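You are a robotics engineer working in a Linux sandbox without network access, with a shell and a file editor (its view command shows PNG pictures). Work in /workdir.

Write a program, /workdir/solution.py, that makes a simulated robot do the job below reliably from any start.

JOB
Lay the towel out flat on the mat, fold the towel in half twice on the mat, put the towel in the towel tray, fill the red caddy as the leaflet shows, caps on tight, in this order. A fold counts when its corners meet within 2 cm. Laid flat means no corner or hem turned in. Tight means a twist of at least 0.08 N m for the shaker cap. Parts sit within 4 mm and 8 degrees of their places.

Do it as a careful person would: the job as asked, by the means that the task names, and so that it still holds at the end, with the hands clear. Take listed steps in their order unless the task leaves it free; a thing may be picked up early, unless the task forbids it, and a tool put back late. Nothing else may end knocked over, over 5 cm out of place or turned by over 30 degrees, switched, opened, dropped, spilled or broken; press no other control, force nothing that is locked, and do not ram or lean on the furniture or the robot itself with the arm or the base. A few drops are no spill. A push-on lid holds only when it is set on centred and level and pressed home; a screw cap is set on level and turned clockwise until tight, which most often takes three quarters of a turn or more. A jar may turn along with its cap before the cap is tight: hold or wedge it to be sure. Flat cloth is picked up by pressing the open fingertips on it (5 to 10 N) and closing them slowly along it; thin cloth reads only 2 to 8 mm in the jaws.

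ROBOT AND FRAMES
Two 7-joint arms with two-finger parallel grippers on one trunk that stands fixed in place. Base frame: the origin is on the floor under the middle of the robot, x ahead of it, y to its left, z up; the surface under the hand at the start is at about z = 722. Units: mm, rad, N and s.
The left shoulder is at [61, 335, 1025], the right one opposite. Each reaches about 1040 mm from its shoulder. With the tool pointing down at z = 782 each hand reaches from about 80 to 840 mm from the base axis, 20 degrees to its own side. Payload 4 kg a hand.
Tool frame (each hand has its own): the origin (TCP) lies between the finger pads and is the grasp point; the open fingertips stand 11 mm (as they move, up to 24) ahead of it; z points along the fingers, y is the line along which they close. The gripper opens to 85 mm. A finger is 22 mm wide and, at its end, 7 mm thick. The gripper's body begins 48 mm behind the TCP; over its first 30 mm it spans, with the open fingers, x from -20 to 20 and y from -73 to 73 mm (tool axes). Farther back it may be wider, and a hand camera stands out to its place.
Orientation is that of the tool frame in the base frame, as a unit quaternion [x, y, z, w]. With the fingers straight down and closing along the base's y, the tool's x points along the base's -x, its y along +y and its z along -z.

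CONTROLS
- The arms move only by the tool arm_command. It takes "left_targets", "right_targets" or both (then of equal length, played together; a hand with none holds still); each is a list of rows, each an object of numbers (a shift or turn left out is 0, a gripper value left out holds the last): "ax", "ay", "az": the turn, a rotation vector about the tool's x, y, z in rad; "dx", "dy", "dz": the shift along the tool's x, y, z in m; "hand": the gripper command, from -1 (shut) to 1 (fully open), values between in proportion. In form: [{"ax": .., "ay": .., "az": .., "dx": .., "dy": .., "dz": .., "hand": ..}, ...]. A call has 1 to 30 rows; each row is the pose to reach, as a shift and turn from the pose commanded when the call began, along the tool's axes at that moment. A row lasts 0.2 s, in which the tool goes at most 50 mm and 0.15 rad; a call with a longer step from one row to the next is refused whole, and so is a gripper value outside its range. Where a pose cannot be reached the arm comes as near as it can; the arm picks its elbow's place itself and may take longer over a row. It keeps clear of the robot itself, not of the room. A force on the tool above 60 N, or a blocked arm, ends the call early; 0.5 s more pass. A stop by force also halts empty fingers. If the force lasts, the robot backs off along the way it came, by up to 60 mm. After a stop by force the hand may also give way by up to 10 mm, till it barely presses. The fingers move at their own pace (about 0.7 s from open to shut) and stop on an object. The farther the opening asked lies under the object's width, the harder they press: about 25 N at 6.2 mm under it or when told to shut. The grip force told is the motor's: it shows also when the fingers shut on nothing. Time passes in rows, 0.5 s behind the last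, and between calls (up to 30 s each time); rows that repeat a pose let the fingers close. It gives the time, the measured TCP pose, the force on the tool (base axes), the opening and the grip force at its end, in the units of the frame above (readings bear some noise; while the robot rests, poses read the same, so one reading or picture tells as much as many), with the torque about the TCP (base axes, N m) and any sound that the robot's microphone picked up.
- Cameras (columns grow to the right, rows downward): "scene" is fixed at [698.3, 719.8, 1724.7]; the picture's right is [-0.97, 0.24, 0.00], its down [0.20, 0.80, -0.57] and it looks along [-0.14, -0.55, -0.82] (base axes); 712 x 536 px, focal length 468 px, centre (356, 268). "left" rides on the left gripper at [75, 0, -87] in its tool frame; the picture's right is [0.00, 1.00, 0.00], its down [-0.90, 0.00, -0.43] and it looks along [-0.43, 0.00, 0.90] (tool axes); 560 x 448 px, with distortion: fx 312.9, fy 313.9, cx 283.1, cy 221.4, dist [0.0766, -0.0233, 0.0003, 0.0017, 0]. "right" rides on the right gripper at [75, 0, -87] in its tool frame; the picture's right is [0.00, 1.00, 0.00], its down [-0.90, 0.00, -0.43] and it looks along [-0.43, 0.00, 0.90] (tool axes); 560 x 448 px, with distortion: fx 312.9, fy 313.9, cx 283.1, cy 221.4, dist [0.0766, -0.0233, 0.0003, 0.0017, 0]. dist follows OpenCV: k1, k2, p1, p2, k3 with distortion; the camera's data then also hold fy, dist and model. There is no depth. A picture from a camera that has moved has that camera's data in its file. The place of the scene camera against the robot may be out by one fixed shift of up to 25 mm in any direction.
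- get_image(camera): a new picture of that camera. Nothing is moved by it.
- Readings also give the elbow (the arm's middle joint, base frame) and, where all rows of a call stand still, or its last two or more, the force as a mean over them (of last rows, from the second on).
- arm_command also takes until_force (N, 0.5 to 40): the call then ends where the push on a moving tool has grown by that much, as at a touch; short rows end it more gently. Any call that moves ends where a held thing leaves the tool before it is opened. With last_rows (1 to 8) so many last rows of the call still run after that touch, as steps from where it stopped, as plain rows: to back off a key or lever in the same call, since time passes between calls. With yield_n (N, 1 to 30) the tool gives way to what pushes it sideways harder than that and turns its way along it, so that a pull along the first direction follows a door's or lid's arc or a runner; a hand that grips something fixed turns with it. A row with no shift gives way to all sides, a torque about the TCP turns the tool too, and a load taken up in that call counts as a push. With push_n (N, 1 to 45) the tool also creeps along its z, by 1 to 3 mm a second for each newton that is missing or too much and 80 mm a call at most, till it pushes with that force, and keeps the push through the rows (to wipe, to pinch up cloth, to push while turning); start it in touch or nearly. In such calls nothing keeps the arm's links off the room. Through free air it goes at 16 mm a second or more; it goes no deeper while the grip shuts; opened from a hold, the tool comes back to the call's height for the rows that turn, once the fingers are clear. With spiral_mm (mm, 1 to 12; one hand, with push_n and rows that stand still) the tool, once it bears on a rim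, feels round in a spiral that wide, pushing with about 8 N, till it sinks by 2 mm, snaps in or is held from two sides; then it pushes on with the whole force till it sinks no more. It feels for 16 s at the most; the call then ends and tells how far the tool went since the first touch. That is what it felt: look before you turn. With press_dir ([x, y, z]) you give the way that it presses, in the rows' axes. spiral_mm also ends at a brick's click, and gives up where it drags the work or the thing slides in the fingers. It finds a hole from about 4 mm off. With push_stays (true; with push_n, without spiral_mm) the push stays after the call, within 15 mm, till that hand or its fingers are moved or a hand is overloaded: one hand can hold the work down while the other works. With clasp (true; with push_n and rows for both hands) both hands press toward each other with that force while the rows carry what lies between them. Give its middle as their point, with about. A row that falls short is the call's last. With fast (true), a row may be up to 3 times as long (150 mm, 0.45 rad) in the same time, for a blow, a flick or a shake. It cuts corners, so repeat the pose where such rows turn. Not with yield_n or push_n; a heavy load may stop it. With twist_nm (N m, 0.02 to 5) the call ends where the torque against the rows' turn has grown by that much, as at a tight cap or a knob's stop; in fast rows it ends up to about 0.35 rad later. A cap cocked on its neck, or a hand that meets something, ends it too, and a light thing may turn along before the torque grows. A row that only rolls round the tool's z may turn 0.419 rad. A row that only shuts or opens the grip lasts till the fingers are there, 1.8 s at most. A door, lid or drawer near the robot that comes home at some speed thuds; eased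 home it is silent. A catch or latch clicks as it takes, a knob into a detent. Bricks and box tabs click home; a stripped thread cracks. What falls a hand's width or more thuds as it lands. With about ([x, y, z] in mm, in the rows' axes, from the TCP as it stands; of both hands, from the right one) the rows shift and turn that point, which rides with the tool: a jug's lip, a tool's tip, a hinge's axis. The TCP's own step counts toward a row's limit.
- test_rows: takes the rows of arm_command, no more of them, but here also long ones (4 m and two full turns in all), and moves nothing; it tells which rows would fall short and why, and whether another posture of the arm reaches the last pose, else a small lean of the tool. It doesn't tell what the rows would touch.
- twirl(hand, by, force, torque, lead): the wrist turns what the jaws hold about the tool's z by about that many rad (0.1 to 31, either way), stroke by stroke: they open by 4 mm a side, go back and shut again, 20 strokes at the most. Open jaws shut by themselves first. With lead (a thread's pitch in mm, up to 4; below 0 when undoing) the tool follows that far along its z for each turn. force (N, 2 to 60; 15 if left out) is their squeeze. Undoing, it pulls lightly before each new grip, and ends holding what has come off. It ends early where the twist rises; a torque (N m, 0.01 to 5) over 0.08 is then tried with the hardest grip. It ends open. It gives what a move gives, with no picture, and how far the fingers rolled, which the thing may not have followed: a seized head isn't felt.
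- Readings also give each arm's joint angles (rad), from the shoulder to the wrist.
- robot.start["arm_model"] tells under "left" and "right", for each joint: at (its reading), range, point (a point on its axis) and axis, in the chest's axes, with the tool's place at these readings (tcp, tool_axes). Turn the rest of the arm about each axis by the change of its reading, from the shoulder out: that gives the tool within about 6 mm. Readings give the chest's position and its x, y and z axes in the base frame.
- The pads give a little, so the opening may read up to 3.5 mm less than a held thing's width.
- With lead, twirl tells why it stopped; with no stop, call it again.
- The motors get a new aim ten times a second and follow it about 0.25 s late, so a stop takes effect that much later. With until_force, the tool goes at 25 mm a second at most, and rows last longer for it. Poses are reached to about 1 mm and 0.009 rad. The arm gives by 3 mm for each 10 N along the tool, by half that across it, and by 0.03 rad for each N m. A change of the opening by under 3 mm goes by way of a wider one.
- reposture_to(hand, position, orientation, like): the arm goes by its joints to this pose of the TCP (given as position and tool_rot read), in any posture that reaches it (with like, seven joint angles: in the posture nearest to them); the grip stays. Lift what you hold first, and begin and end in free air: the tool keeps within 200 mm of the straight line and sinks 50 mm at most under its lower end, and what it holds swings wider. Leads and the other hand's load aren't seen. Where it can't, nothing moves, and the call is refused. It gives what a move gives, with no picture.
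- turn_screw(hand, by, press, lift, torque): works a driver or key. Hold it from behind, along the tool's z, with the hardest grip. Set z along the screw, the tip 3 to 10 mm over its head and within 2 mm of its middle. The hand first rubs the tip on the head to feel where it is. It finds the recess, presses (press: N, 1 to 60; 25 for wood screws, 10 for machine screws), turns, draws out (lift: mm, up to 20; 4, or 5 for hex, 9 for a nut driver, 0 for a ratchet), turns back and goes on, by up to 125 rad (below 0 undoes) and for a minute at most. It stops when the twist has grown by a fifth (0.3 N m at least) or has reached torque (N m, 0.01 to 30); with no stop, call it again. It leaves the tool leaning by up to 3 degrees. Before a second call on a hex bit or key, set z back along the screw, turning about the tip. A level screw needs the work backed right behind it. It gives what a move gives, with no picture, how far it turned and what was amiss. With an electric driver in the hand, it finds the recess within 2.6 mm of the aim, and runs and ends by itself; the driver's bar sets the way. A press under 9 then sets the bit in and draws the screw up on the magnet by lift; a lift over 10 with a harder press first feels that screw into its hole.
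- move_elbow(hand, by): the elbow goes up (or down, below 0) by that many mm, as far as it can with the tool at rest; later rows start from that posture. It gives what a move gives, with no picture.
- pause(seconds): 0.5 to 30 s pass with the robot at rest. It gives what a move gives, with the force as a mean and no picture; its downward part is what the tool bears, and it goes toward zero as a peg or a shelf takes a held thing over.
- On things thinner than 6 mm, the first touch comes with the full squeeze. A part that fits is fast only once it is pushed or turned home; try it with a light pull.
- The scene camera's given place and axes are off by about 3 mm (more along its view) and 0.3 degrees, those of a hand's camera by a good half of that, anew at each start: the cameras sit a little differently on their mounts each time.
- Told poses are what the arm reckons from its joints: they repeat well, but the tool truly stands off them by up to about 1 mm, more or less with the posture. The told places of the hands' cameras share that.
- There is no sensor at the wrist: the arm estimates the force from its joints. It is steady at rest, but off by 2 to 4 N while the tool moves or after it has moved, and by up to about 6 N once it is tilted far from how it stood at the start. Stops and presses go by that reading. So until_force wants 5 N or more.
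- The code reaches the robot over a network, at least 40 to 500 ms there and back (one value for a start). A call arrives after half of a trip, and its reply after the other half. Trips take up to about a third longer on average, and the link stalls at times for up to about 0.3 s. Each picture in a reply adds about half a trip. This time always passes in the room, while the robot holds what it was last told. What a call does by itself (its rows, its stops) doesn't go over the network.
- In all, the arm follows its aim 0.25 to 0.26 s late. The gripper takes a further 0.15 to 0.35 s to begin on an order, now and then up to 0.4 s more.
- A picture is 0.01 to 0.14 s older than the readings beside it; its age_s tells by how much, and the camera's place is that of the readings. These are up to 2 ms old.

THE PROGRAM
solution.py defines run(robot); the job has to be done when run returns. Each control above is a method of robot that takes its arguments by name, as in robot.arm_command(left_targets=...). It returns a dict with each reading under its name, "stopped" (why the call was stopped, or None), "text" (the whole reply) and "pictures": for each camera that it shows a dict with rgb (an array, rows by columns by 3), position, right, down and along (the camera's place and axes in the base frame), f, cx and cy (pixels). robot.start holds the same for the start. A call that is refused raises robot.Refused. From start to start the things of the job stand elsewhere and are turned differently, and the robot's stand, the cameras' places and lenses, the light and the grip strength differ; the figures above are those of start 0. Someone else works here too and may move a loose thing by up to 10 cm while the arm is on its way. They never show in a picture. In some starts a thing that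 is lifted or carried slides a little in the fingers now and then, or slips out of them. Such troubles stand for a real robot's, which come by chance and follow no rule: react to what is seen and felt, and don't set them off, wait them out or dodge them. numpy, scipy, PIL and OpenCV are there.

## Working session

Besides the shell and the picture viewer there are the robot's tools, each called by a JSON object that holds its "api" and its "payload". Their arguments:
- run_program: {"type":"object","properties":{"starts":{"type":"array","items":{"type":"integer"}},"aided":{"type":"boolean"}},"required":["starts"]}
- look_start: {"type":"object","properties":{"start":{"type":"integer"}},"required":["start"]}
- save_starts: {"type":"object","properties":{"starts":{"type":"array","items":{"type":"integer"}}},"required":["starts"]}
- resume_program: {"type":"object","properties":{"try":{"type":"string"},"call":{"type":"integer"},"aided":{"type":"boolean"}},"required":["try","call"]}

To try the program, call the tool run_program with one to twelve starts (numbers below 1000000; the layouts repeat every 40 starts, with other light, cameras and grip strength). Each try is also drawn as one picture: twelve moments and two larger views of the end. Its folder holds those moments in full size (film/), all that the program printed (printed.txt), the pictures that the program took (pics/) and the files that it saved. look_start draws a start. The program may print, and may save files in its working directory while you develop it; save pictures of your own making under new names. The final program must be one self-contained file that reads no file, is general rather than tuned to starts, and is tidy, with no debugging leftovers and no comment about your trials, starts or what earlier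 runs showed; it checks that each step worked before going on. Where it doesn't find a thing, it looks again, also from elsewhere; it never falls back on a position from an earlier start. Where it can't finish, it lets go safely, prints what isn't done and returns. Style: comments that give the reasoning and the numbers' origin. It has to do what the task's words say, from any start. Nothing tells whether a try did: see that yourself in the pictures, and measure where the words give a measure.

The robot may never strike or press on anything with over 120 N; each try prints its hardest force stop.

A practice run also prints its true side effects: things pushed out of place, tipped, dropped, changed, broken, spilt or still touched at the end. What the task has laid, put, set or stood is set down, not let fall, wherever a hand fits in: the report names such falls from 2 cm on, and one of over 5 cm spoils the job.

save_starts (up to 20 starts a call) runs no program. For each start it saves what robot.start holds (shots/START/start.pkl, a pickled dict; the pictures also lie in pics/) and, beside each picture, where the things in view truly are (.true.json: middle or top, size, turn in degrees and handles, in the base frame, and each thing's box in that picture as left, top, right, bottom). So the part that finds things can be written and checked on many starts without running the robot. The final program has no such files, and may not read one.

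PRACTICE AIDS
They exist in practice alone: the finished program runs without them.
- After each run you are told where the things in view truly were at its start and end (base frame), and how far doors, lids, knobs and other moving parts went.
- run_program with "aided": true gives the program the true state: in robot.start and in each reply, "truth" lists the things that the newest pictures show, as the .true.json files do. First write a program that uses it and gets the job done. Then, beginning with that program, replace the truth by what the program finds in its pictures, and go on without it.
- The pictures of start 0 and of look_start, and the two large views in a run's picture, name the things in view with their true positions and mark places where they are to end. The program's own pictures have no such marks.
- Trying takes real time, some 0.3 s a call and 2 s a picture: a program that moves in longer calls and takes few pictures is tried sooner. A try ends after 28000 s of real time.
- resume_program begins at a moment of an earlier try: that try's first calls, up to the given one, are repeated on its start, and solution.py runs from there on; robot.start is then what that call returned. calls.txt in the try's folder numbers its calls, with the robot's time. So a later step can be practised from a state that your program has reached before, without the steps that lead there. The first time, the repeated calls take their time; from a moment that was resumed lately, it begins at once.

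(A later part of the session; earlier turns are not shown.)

View /workdir/dev/a.png

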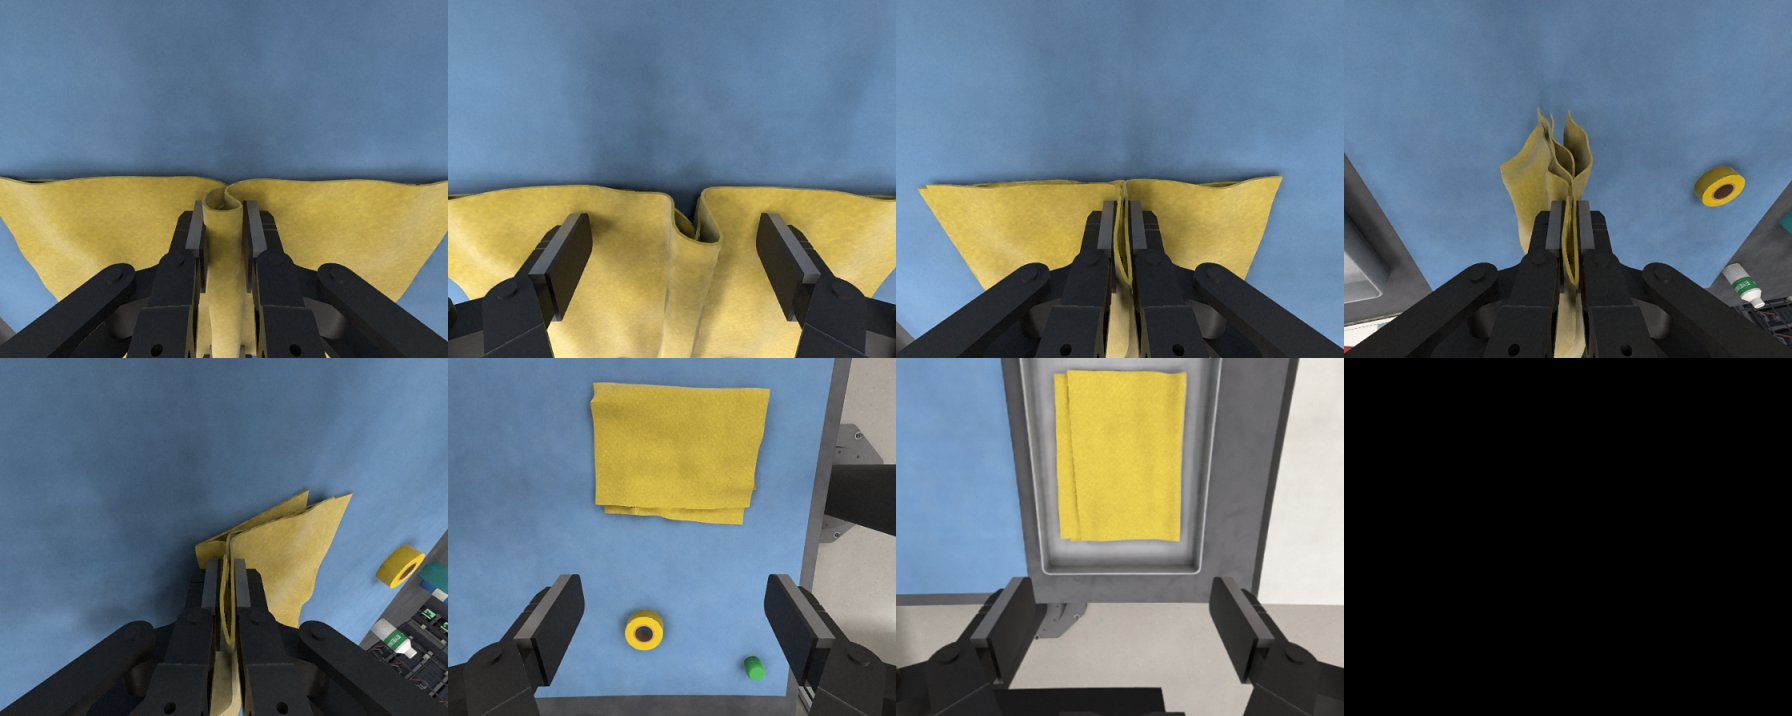

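```bash
cd /workdir && wc -l src/*.py && cat src/d_towel.py
```

```text
   342 src/a_base.py
   140 src/b_view.py
    59 src/c_table.py
   591 src/d_towel.py
   174 src/e_shapes.py
    85 src/f_caddy.py
   497 src/g_kit.py
   130 src/z_run.py
  2018 total


class Outline:
    """The towel's border as one picture shows it, anticlockwise with a point every 2 mm."""

    def __init__(self, view, near=None, z=MAT_Z + 2.0):
        lines = [view.on_plane(c, z)[:, :2] for c in contours_of(yellowness(view.rgb), 300.0)]
        # The roll of hazard tape is yellow too, but covers less than half of this area.
        lines = [line for line in lines if abs(area_of(line)) > 6000.0
                 and (near is None or np.linalg.norm(line - near, axis=1).min() < 300.0)]
        if not lines:
            raise Setback("the towel isn't in view")
        self.points = resampled(lines[0], 2.0)
        self.cut = view.hidden(view.project(np.c_[self.points, np.full(len(self.points), z)]))
        self.area = area_of(self.points)
        self.middle = self.points.mean(0)

    def tips(self):
        return [i for i in tips_of(self.points, 12, 2.25) if not self.cut[i]]

    def stretch(self, index, first, last):
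        """The points from `first` to `last` mm along the border from point `index`; below 0 goes backward."""
        steps = np.arange(first, last, 2.0 * np.sign(last)) / 2.0
        return self.points[(index + steps.astype(int)) % len(self.points)]

    def marks(self):
        """Indices of the points farthest out toward the corners of the smallest enclosing rectangle."""
        along = np.radians(cv2.minAreaRect(self.points.astype(np.float32))[2])
        return [int(np.argmax(self.points @ heading(along + np.pi / 4 + k * np.pi / 2))) for k in range(4)]

    def quad(self):
        """The corners at which the lines along the four sides cross."""
        count, lines = len(self.points), []
        for a, b in zip(self.marks, np.roll(self.marks, -1)):
            lines.append(fit_line(self.points[np.arange(a + 6, a + max((b - a) % count - 6, 12)) % count]))
        return np.array([crossing(lines[k - 1], lines[k]) for k in range(4)])

    def side(self, way, corners=None):
        """The two corners, anticlockwise, of the side that faces `way`."""
        corners = self.quad if corners is None else corners
        return max(zip(corners, np.roll(corners, -1, 0)), key=lambda ends: -left_of(unit(ends[1] - ends[0])) @ way)

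    def size(self):
        """The lengths of the two sides along x and of the two along y."""
        return [[norm(np.subtract(*self.side(way * sign))) for sign in (1.0, -1.0)] for way in (LEFT, AHEAD)]

    def flaw(self, way):
        """The widest gap between the quad and the border on the half that faces `way`. A corner or a
        hem that is turned in leaves one."""
        frame = resampled(np.repeat(self.quad, 3, 0), 3.0)
        frame = np.vstack([frame, self.quad])
        frame = frame[(frame - self.middle) @ way > 0.0]
        return float(np.linalg.norm(frame[:, None] - self.points, axis=2).min(1).max())

    def mismatch(self, way, depth, width):
        """How far the corners of a towel that is folded toward `way` lie apart at the most. Folded
        truly it is `depth` deep and `width` wide. A layer that reaches further does so at the other's
        cost, so that counts twice."""
        a, b = self.side(way)
        along = unit(b - a)
        across, deep = (self.points - (a + b) / 2) @ along, (self.points - a) @ left_of(along)
        sideways = max(np.ptp(across[deep > 0.7 * depth]) - width, 0.0) if deep.max() > 0.8 * depth else depth
        return max(float(np.hypot(2.0 * (deep[across * sign > 0.25 * width].max(initial=0.0) - depth), sideways))
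                   for sign in (1.0, -1.0))


def inward(hand, lean):
    """Fingers swung toward the other arm and a little ahead, the camera outside and below."""
    way = -SIDE[hand] * 1.3
    return tool(way + np.pi, heading(way) * lean)


class Cloth:
    """What the hands do with cloth, wherever it lies."""

    def __init__(self, arms):
        self.arms = arms

    def tip(self, hand):
        pos, rot = self.arms.pose(hand)
        return pos + rot[:, 2] * FINGERTIP

    def holds(self, hand):
        return 0.6 < self.arms.width(hand) < 25.0       # empty jaws read up to 0.4 mm, a single layer about 1.5

    def check_hold(self, hands):
        for hand in hands:
            if not self.holds(hand):
                raise Setback("the %s hand doesn't hold the towel" % hand)

    def holding(self, hand, tip, yaw, lean=(0.0, 0.0), way=None, room=0.0):
        """The pose with the fingertips' lower edge at `tip`; they are 22 mm wide. The fingers lean further
        along `way` (else away from the shoulder) as far as the reach demands, also `room` mm back along them."""
        kin = self.arms.kin[hand]
        way = unit((tip - kin.shoulder)[:2]) if way is None else way
        for more in sorted(np.arange(-1.3, 1.31, 0.05), key=abs):
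            rot = tool(yaw, lean + way * more)
            pos = tip + UP * 11.0 * abs(rot[2, 0]) - rot[:, 2] * FINGERTIP
            if all(kin.reaches(pos - rot[:, 2] * back, rot) for back in (0.0, room)):
                return pos, rot
        raise Setback("the %s hand can't reach the towel at %s" % (hand, np.round(tip)))

    def pinching(self, hand, xy, yaw, splay=0.0, z=MAT_Z):
        """The pose for a pinch. The fingers lean only about the line they close along, so that both
        tips meet the mat."""
        return self.holding(hand, at(xy, z + 2.0), yaw, heading(yaw) * splay, heading(yaw), 60.0)

    def pinch(self, poses, shifts=None, opening=PINCH_OPENING, push=7.0):
        """Presses open fingertips on the cloth and shuts them slowly. shifts: how a hand moves per mm
        that a finger closes."""
        arms, widths = self.arms, np.r_[opening, opening, np.linspace(opening, 0.0, 6), 0.0, 0.0]
        arms.travel({h: (p - r[:, 2] * 55.0, r) for h, (p, r) in poses.items()}, {h: opening for h in poses})
        if not arms.move_both({h: (p + UP * 10.0, r) for h, (p, r) in poses.items()}, step=5.0, until_force=14.0):
            raise Setback("the fingers met something hard above the towel")
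        arms.move_both(poses, step=5.0)
        arms.play({h: [(at(p[:2] + (shifts[h] * (opening - w) / 2 if shifts else 0.0), arms.pos(h)[2]), r) for w in widths]
                   for h, (p, r) in poses.items()}, {h: widths for h in poses}, push_n=push)
        self.check_hold(poses)

    def gather(self, poses):
        """A pinch for two layers. The top of their ridge is too stiff to be squeezed flat: it would hold
        the jaws 11 mm apart, and the inner layer would drop out. So the fingers gather twice, or thrice
        if they still stand that wide, till that top is above their 37 mm long pads."""
        arms = self.arms

        def pose(hand, width, up=0.0):
            pos, rot = poses[hand]
            return pos + rot[:, 2] * (FINGERTIP - tips_ahead(width)) + UP * up, rot
        arms.travel({h: pose(h, 84.0, 55.0) for h in HANDS}, {h: 84.0 for h in HANDS})
        for opening, closed in ((84.0, G1), (G2, 0.0)):
            arms.move_both({h: pose(h, opening, 7.0) for h in HANDS}, {h: opening for h in HANDS}, step=8.0)
            arms.move_both({h: pose(h, opening) for h in HANDS}, step=4.0)
            widths = np.r_[opening, opening, np.linspace(opening, closed, 8), closed, closed]
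            arms.play({h: [pose(h, w) for w in widths] for h in HANDS}, {h: widths for h in HANDS}, push_n=9.0)
            if not closed:
                break
            # Off the cloth before they open, or they would spread the ridge again.
            arms.move_both({h: pose(h, closed, 10.0) for h in HANDS}, step=10.0)
            arms.grip(HANDS, G2 if closed else 50.0)
        self.check_hold(HANDS)

    def scoop(self, hand, xy, inside, yaw, band, gap, drop, push):
        """Takes all layers at the edge point xy. The inner finger pins them `band` mm inside. The outer one
        starts `gap` mm outside, stays `drop` mm lower so that it slides on the mat, and pushes them up."""
        arms, opening = self.arms, band + gap

        def pose(width):
            tip = at(xy + inside * (band - width / 2), MAT_Z + 2.0 + drop / 2)
            return self.holding(hand, tip, yaw, inside * min(drop / (width + 7.0), 0.18), heading(yaw), 60.0)
        pos, rot = pose(opening)
        arms.travel({hand: (pos + UP * 50.0, rot)}, {hand: opening})
        arms.move(hand, pos + UP * 7.0, step=8.0)
        arms.move(hand, pos, step=4.0)
        widths, z = np.r_[opening, opening, opening, np.linspace(opening, 0.0, 8), 0.0, 0.0], arms.pos(hand)[2]
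        arms.play({hand: [(at(p, z), r) for p, r in map(pose, widths)]}, {hand: widths}, push_n=push)
        self.check_hold([hand])

    def scoop_edge(self, near, far, yaws, leans, *how):
        """Both hands take the ends of the edge that faces the tray, one behind the other. The near
        hand goes first and then leans out of the other's way."""
        along = unit(far - near)
        for hand, xy, yaw, lean in zip(HANDS, (near + along * 17.0, far - along * 20.0), yaws, leans):
            self.scoop(hand, xy, left_of(along), angle_of(along) + yaw, *how)
            self.sweep([{hand: self.holding(hand, self.tip(hand) + UP * 7.0, angle_of(along) + yaw, lean)}])

    def unpinch(self, shifts, slack):
        """The pinch backward: pressing on, the fingers spread the gathered cloth again and draw it
        `slack` mm further."""
        arms, opening = self.arms, PINCH_OPENING + 4.0
        widths = np.r_[0.0, 0.0, 0.0, np.linspace(0.0, opening, 6), opening, opening]
        arms.play({h: [(arms.pos(h) + at(shift, 0.0) * w * (0.5 + slack / opening), arms.pose(h)[1]) for w in widths]
                   for h, shift in shifts.items()}, {h: widths for h in shifts}, push_n=5.0)

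    def rise(self, hands, by):
        """Up, and back toward the shoulder where an outstretched arm has no room to go straight up."""
        arms, goals = self.arms, {}
        for hand in hands:
            pos, rot = arms.pose(hand)
            back = at(unit((arms.kin[hand].shoulder - pos)[:2]), 0.0)
            ends = [pos + UP * by + back * d for d in (0.0, 15.0, 30.0, 60.0, 90.0)]
            goals[hand] = (next((p for p in ends if arms.kin[hand].reaches(p, rot)), ends[-1]), rot)
        arms.move_both(goals)

    def sweep(self, stations, step=35.0):
        """The hands through stations (each a pose per hand) without a halt, in step, holding the towel."""
        arms, paths = self.arms, {h: [] for h in stations[0]}
        for station in stations:
            starts = {h: path[-1] if path else arms.pose(h) for h, path in paths.items()}
            rows = max(len(arms.line(h, *station[h], step, starts[h])) for h in paths)
            for h in paths:
                paths[h] += arms.line(h, *station[h], step, starts[h], rows)
        if not arms.play(paths) and any(norm(arms.pos(h) - path[-1][0]) > 8.0 for h, path in paths.items()):
            raise Setback("the arms stopped short with the towel")
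        self.check_hold(paths)

    def edge_carrier(self, way, leans):
        """A function that gives both hands' poses for a place of the held edge's middle and a height. The
        edge is turned square to `way` by the given share. leans(z): how each hand's fingers lean there."""
        half = (self.tip("left") - self.tip("right"))[:2] / 2
        spin = wrap(angle_of(left_of(way)) - angle_of(half), np.pi)
        yaws = {h: yaw_and_lean(self.arms.pose(h)[1])[0] for h in HANDS}

        def station(xy, z, share=1.0):
            spun = turn(UP * spin * share)[:2, :2]
            return {h: self.holding(h, at(xy + spun @ half * SIDE[h], MAT_Z + z), yaws[h] + spin * share, lean)
                    for h, lean in zip(HANDS, leans(z))}
        return station

    def between_tips(self):
        return (self.tip("left") + self.tip("right"))[:2] / 2

    def lay_down(self, end, way, hang, leans, last):
        """Lifts the held fold till the towel hangs `hang` mm long, and lays it down traveling along `way`,
        so that the middle between the fingertips comes to `end`. The way is 75 mm longer than the
        towel and begins shallow: that draws the hems out behind, where they would else curl under."""
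        centre, station, first = self.between_tips(), self.edge_carrier(way, leans), end - way * (hang + 75.0)
        self.sweep([station(centre, 50.0, 0.0), station(centre, hang + 35.0, 0.0)], 30.0)
        self.sweep([station((centre + first) / 2, hang + 40.0, 0.5), station(first, hang + 22.0)], 30.0)
        self.sweep([station(first + way * 5.0, hang + 12.0), station(first + way * 95.0, hang - 35.0),
                    station(end - way * 55.0, 45.0), station(end - way * 25.0, last + 10.0)], 25.0)
        self.sweep([station(end - way * 12.0, last + 4.0), station(end, last)], 8.0)
        return station

    def release(self, way, opening):
        """Opens while going on along `way`, so that the rear finger stays put and pushes no layer back."""
        arms, widths = self.arms, np.linspace(0.0, opening, 5)
        arms.play({h: [(arms.pos(h) + at(way * w / 2, w / 10), arms.pose(h)[1]) for w in widths] for h in HANDS},
                  {h: widths for h in HANDS})
        self.rise(HANDS, 90.0)


class Towel(Cloth):
    """Spreads, folds and stows the towel with both hands."""

    def __init__(self, arms, mat):
        super().__init__(arms)
        self.mat = mat
        # Parts may stand on the mat's left, so the towel's lane runs along the mat's right edge.
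        self.lane = mat[1] - MAT_SIZE[1] / 2 + TOWEL[1] / 2 + 20.0
        # Nearer than this the hands would crowd the trunk.
        self.near = max(mat[0] - MAT_SIZE[0] / 2 + 15.0, 317.0)
        self.place = vec(self.near + TOWEL[0] / 2, self.lane)   # the flat towel's middle
        self.hub = vec(590.0, self.lane)    # where both arms reach high and low
        self.tried = []

    def park(self, hand):
        return vec(430.0, self.lane + SIDE[hand] * 380.0, 1080.0), tool(0.0)

    def survey(self, centre, distance, hand="left", z=MAT_Z + 2.0):
        """The whole outline from above."""
        arms = self.arms
        for _ in range(3):
            # From the side the left camera has the towel's length across its picture.
            yaw = 0.0 if hand == "right" else -np.pi / 2 if centre[1] < self.mat[1] else None
            arms.travel({hand: arms.look_pose(hand, at(centre, z), distance, yaw, 135.0),
                         OTHER[hand]: self.park(OTHER[hand])}, {h: FULL_OPEN for h in HANDS})
            outline = Outline(arms.look(hand), centre, z)
            if not outline.cut.any():
                break
            centre, distance = outline.middle, min(distance + 70.0, 640.0)
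        return outline

    def find(self, near):
        """The towel's outline, looked for first where it should be and then all over the table."""
< truncated lines 277-362 >
...igin
        level = at(unit(self.hub - origin[:2]), 0.0)

        def elevation(points):
            return (points[:, 2] - origin[2]) / ((points - origin) @ level)
        points = carve(views, grid(at(self.hub - 150.0, HANG_Z - 540.0), at(self.hub + 150.0, HANG_Z - 100.0), 4.0))
        if len(points) < 200:
            raise Setback("the hanging towel isn't in view")
        # Specks that hang free of the towel aren't part of it.
        cells = np.round((points - points.min(0)) / 4.0).astype(int)
        solid = np.zeros(cells.max(0) + 1, bool)
        solid[tuple(cells.T)] = True
        labels = ndimage.label(ndimage.binary_dilation(solid), np.ones((3, 3, 3)))[0][tuple(cells.T)]
        points = points[labels == np.argmax(np.bincount(labels))]
        rough = points[np.argmin(elevation(points))]
        points = np.vstack([rough, carve(views, grid(rough - 21.0, rough + 21.0, 1.5))])
        return np.median(points[elevation(points) < elevation(points).min() + 0.008], axis=0)

    def lowest_corner(self, taker, guess):
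        """Three pictures from side by side, with the camera a little under the corner."""
        arms, rot = self.arms, inward(taker, 1.5)
        camera_z = guess - 12.0
        for _ in range(3):
            views = []
            for side in (0.0, -70.0, 70.0):
                pos = at(self.hub, camera_z + 69.0) - rot[:, 2] * 190.0 + rot[:, 1] * side
                arms.travel({taker: (pos, rot)}, {taker: FULL_OPEN})
                views.append(arms.look(taker))
            try:
                tip = self.lowest_point(views)
            except Setback:     # a towel that is still folded hangs short
                camera_z, tip = min(camera_z + 130.0, HANG_Z - 150.0), None
                continue
            if -30.0 < tip[2] - camera_z < 45.0:
                break
            camera_z = max(tip[2] - (20.0 if tip[2] > camera_z else 40.0), 900.0)
        if tip is None:
            raise Setback("the hanging towel isn't in view")
        return tip

    def take_lowest_corner(self, taker, guess):
        arms, rot = self.arms, inward(taker, 1.5)
        for attempt in range(3):
            tip = self.lowest_corner(taker, guess)
            guess = tip[2]
            goal = tip + UP * (15.0 + 3.0 * attempt) + rot[:, 2] * 3.0
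            arms.play({taker: arms.route(taker, [(goal - rot[:, 2] * 100.0, rot), (goal, rot)], 30.0)})
            arms.grip(taker, 0.0)
            if self.holds(taker):
                return
            arms.move(taker, goal - rot[:, 2] * 100.0, grip=FULL_OPEN)
        raise Setback("the fingers missed the towel's lowest corner")

    def find_diagonal(self):
        """Hand over hand to the lowest corner, till the hands hold opposite corners. Those are 500 mm
        apart and the long edge is only 400, so the taut length tells. Returns a width just short of it."""
        arms, holder, guess = self.arms, "left", HANG_Z - 335.0

        def level(width):
            return {h: (at(self.hub + vec(-40.0, SIDE[h] * width / 2), 1220.0), inward(h, 0.8)) for h in HANDS}
        for handover in range(7):
            taker = OTHER[holder]
            self.take_lowest_corner(taker, guess)
            apart = norm(arms.pos("left") - arms.pos("right"))
            # Level first, so that an end which is let go doesn't fall over the other hand.
            arms.move_both(level(max(apart - 15.0, 160.0)))
            # The first grip is a pinch beside the rim, which would leave its corner bunched.
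            if handover and apart > 365.0 and all(self.holds(h) for h in HANDS):
                arms.move_both(level(520.0), step=7.0, until_force=6.0)
                width = norm(arms.pos("left") - arms.pos("right")) - 7.0
                if all(self.holds(h) for h in HANDS) and width > 440.0:
                    return width
            if not self.holds(taker):
                taker, holder = holder, taker
            arms.move_both(level(max(0.6 * apart, 160.0)))
            arms.grip(holder, 60.0)
            arms.travel({holder: (at(self.hub + vec(-60.0, SIDE[holder] * 280.0), 1120.0), inward(holder, 1.2)),
                         taker: (at(self.hub, HANG_Z), inward(taker, 1.2))})
            holder, guess = taker, HANG_Z - 418.0
            self.check_hold([holder])
        raise Setback("the hands didn't get to opposite corners")

    def corner_grasp(self, hand, tip, along, inside):
        """A pinch beside a corner, closing along the edge. The inner finger stays put while the outer
        one gathers the corner, so the edge between the hands isn't strained."""
        xy = tip + (along + inside) * CORNER_INSET + along * (PINCH_OPENING / 2 - 4.0)
        return self.pinching(hand, xy, wrap(angle_of(left_of(along)) + 0.8, np.pi) - 0.8)    # about 0 or -pi/2

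    def change_to_edge(self, width):
        """Held by its diagonal, the towel hangs as two triangles. Their tips are drawn out on the
        mat, and the right hand changes to the one that shares a short edge with the left hand's corner."""
        arms = self.arms
        y, x = self.lane - 20.0, max(self.mat[0] - 200.0, 380.0)

        def held(x, left, right):
            return {h: (vec(x, y + SIDE[h] * width / 2, z), inward(h, 0.5)) for h, z in zip(HANDS, (left, right))}
        self.sweep([held(x + 250.0, 1000.0, 1000.0)], 45.0)
        self.sweep([held(x + 215.0, 945.0, 945.0), held(x + 60.0, 850.0, 830.0), held(x, 840.0, 795.0)], 30.0)
        arms.grip("right", 50.0)
        self.rise(["right"], 130.0)
        # In a 295 x 395 mm towel that corner lies 177 mm along the diagonal and 236 mm off it.
        expected = vec(x + 160.0, y + width / 2 - 165.0)
        arms.travel({"right": arms.look_pose("right", at(expected, MAT_Z), 300.0, 0.5)}, {"right": FULL_OPEN})
        outline = Outline(arms.look("right"), expected)
        tips = [i for i in outline.tips() if norm(outline.points[i] - expected) < 110.0]
        if not tips:
            raise Setback("the towel's third corner isn't in view")
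        index = max(tips, key=lambda i: outline.points[i] @ vec(0.85, 0.5))
        along = fit_line(outline.stretch(index, 10.0, 70.0))[1]
        self.pinch({"right": self.corner_grasp("right", outline.points[index], along, left_of(along))}, {"right": along})
        arms.move("right", (arms.pos("right") + arms.pos("left")) / 2 + vec(40.0, -70.0, 60.0))

    # Laying it flat.

    def draw_flat(self, way, width, first=False):
        """Hangs the towel by the held edge and draws it over the mat along `way`: the held edge leads, and
        the drag straightens the rest. At the first pass the left hand has its corner by the very tip,
        taken in the air, and only lets go."""
        arms = self.arms
        hang, across, yaw = (TOWEL[0], LEFT, 0.0) if way[0] else (TOWEL[1], -AHEAD, -np.pi / 2)
        # Behind each other, the near hand leans to pass under the far arm.
        aloft = {"left": vec(0.3, 0.0 if way[0] else -0.5), "right": vec(0.3 if way[0] else 0.0, 0.0)}
        pinched, drag = (["right"], 0.0) if first else (HANDS, 60.0)
        end = self.place + LEFT * 20.0 * first + way * (hang / 2 - CORNER_INSET)
        # Where the towel is hung: clear of the trunk, and within both arms' reach.
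        hung = (np.clip(end[0] - way[0] * 400.0, 380.0, 620.0) - end[0]) * way[0] if way[0] else -hang / 2

        def held(along, z, width, leans=None):
            return {h: self.holding(h, at(end + way * along + across * SIDE[h] * width / 2, MAT_Z + z), yaw,
                                    leans[h] if leans else aloft[h] * (z > 100.0 or not way[0]),
                                    heading(yaw) if h in pinched and z < 100.0 else None) for h in HANDS}
        self.sweep([held(hung, 0.63 * hang, width - 12.0), held(hung, hang + 35.0, width - 4.0)], 45.0)
        # A taut edge lets the towel hang without pleats.
        arms.move_both(held(hung, hang + 35.0, 262.0 if first else width + 35.0), step=4.0, until_force=6.0)
        width = norm(self.tip("left") - self.tip("right")) - 5.0
        leans = {h: yaw_and_lean(rot)[1] for h, (_, rot) in held(0.0, 3.0, width + 60.0).items()}
        start = -hang - (60.0 if way[0] else 40.0)
        self.sweep([held(start, hang + 5.0, width)], 30.0)
        # The hem first brushes the mat, which turns it back. Coming down steeply it would curl under.
        self.sweep([held(start + 8.0, hang - 12.0, width), held(start + 50.0, hang - 38.0, width),
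                    held(start + 110.0, hang - 115.0, width),
                    held(-drag - 70.0, 55.0, width, leans), held(-drag, 26.0, width, leans)], 30.0)
        # Landing inward lays the tips that stick out of the pinches outward.
        self.sweep([held(-drag, 13.0, width - 10.0, leans), held(-drag, 3.0, width - 24.0, leans)], 8.0)
        if first:
            arms.grip("left", 50.0)
        self.unpinch({h: across * SIDE[h] for h in pinched}, 15.0)
        if drag:    # the pressed fingertips draw out what has turned under at the held edge
            arms.play({h: arms.line(h, arms.pos(h) + at(way * drag, 0.0), step=20.0) for h in HANDS}, push_n=5.0)
        self.rise(HANDS, 110.0)

    def take_edge(self, outline, way):
        """Pinches both corners of the edge that faces `way`. Of a long edge, the left hand takes the near one."""
        right, left = sorted(outline.side(way, outline.points[outline.marks]), key=lambda p: p @ (LEFT - AHEAD))
        if norm(left - right) < TOWEL[1] - 40.0:    # any nearer, and the hands would meet
            raise Setback("the towel's edge is turned in too far")
        along = unit(left - right)
        inside = left_of(along) * -np.sign(left_of(along) @ way)
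        self.pinch({"right": self.corner_grasp("right", right, along, inside),
                    "left": self.corner_grasp("left", left, -along, inside)}, {"right": along, "left": -along})
        self.rise(HANDS, 120.0)

    def lay_flat(self):
        """From the hanging heap to a flat towel; returns its outline."""
        self.change_to_edge(self.find_diagonal())
        self.draw_flat(AHEAD, 194.0, first=True)    # the short edge less what the two grips have gathered
        return self.smooth()

    def smooth(self):
        """Further passes till the towel is flat. What hangs free comes out clean, so each pass holds an edge
        that is clean already. A corner that hanging hasn't freed is caught in itself, and is taken in hand."""
        end, before, crosswise = 1.0, {1.0: 0.0, -1.0: 0.0}, False
        for passes_left in range(6, -1, -1):
            outline = self.survey(self.place, 480.0)
            (lengths, widths), flaws = outline.size(), {e: outline.flaw(AHEAD * e) for e in (1.0, -1.0)}
            if min(lengths) > TOWEL[0] - 9.0 and max(abs(w - TOWEL[1]) for w in widths) < 9.0 and max(flaws.values()) < 7.0:
                return outline
            narrow = min(widths) < TOWEL[1] - 30.0 or outline.area < 0.8 * np.prod(TOWEL)
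            if not passes_left or (narrow and crosswise) or lengths[1] < TOWEL[0] - 30.0:
                raise Setback("the towel doesn't lie flat")
            # The twist in the left hand's first grip often leaves the whole left edge turned over.
            crosswise = narrow
            if not crosswise:
                caught = flaws[-end] > 7.0 and abs(flaws[-end] - before[-end]) < 4.0
                end, before = -end if caught else min(flaws, key=lambda e: flaws[e] + 6.0 * (e == end)), flaws
            way = -LEFT if crosswise else AHEAD * end
            self.take_edge(outline, way)
            self.draw_flat(way, norm(self.tip("left") - self.tip("right")) - 2.0)

    # Folding.

    def fold_first(self, flat, x):
        """Each hand pinches the middle of a long side, and the fold line rises as a ridge. Lifted, the two
        halves hang side by side, and their corners meet by themselves. The towel's middle ends at this x.
        Returns the outline."""
        ends = {h: np.mean(flat.side(LEFT * SIDE[h]), 0) - AHEAD * 2.3 for h in HANDS}
        out = {h: unit(ends[h] - ends[OTHER[h]]) for h in HANDS}
        self.pinch({h: self.pinching(h, ends[h] - out[h] * 14.0, angle_of(out[h])) for h in HANDS})
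        leans = [yaw_and_lean(self.arms.pose(h)[1])[1] for h in HANDS]
        middle = vec(x, self.lane - 5.0)
        hang = (TOWEL[0] - PINCH_OPENING) / 2 + 2.5     # a pinch gathers half its opening of each half
        self.lay_down(middle + AHEAD * (hang - 100.0), AHEAD, hang, lambda z: leans, 4.0)
        self.release(AHEAD, 44.0)
        return self.survey(middle, 380.0)

    def fold_second(self, once):
        """The same crosswise, with one hand behind the other. The fold ends facing the tray.
        Returns the outline."""
        ends = {h: np.mean(once.side(-AHEAD * SIDE[h]), 0) + LEFT * SHIFT for h in HANDS}
        out = {h: unit(ends[h] - ends[OTHER[h]]) for h in HANDS}
        # The hands splay to keep clear of each other.
        self.gather({h: self.pinching(h, ends[h] - out[h] * 22.0, angle_of(out[h]), -0.18) for h in HANDS})
        way, end = -LEFT, vec(once.middle[0], self.lane - 30.0)

        def leans(z):   # back at the end, so that the ridge falls forward
            return vec(0.25, 0.2 if z > 50.0 else 0.55), vec(-0.14, 0.35 if z > 50.0 else 0.6)
        station = self.lay_down(end, way, 100.0, leans, 8.0)
        # The lower fingers slide out from under the ridge.
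        path = [station(end + way * on, z) for on, z in ((2, 10), (5, 13), (8, 16), (20, 19), (34, 23), (48, 28), (60, 45))]
        self.arms.play({h: [poses[h] for poses in path] for h in HANDS}, {h: (9.0, 18.0, 27.0) for h in HANDS})
        self.rise(HANDS, 80.0)
        return self.survey(end - way * 25.0, 330.0)

    # Into the tray.

    def stow(self, folded, tray):
        """Draws the towel by its fold, where all layers are joined, over the tray's rim like a sledge. It
        stays nearly level all the way, so its layers hardly slide. Returns its outline in the tray."""
        way, band = -left_of(heading(tray[1])), 26.0
        # The tray is 75 mm longer than the folded towel, so its far part does where the near one crowds the trunk.
        centre = tray[0] + left_of(way) * np.clip(450.0 - tray[0][0], 0.0, 18.0)
        leans = (vec(0.2, -0.6), vec(-0.15, 0.0))
        self.scoop_edge(*folded.side(-LEFT), (np.pi, 0.0), leans, band, 14.0, 8.0, 8.0)
        station = self.edge_carrier(way, lambda z: leans)
        # The rim stands 105 mm before the middle and 24 mm high; the fingertips pass 26 mm above it.
        self.sweep([station(self.between_tips() + way * 25.0, 25.0, 0.3), station(centre - way * 190.0, 35.0),
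                    station(centre - way * 135.0, 50.0), station(centre - way * 80.0, 50.0),
                    station(centre + way * 5.0, 42.0), station(centre + way * (80.0 - band), 12.0)], 20.0)
        self.release(way, 30.0)
        return self.survey(centre, 330.0, "right", TRAY_FLOOR + 4.0)
```

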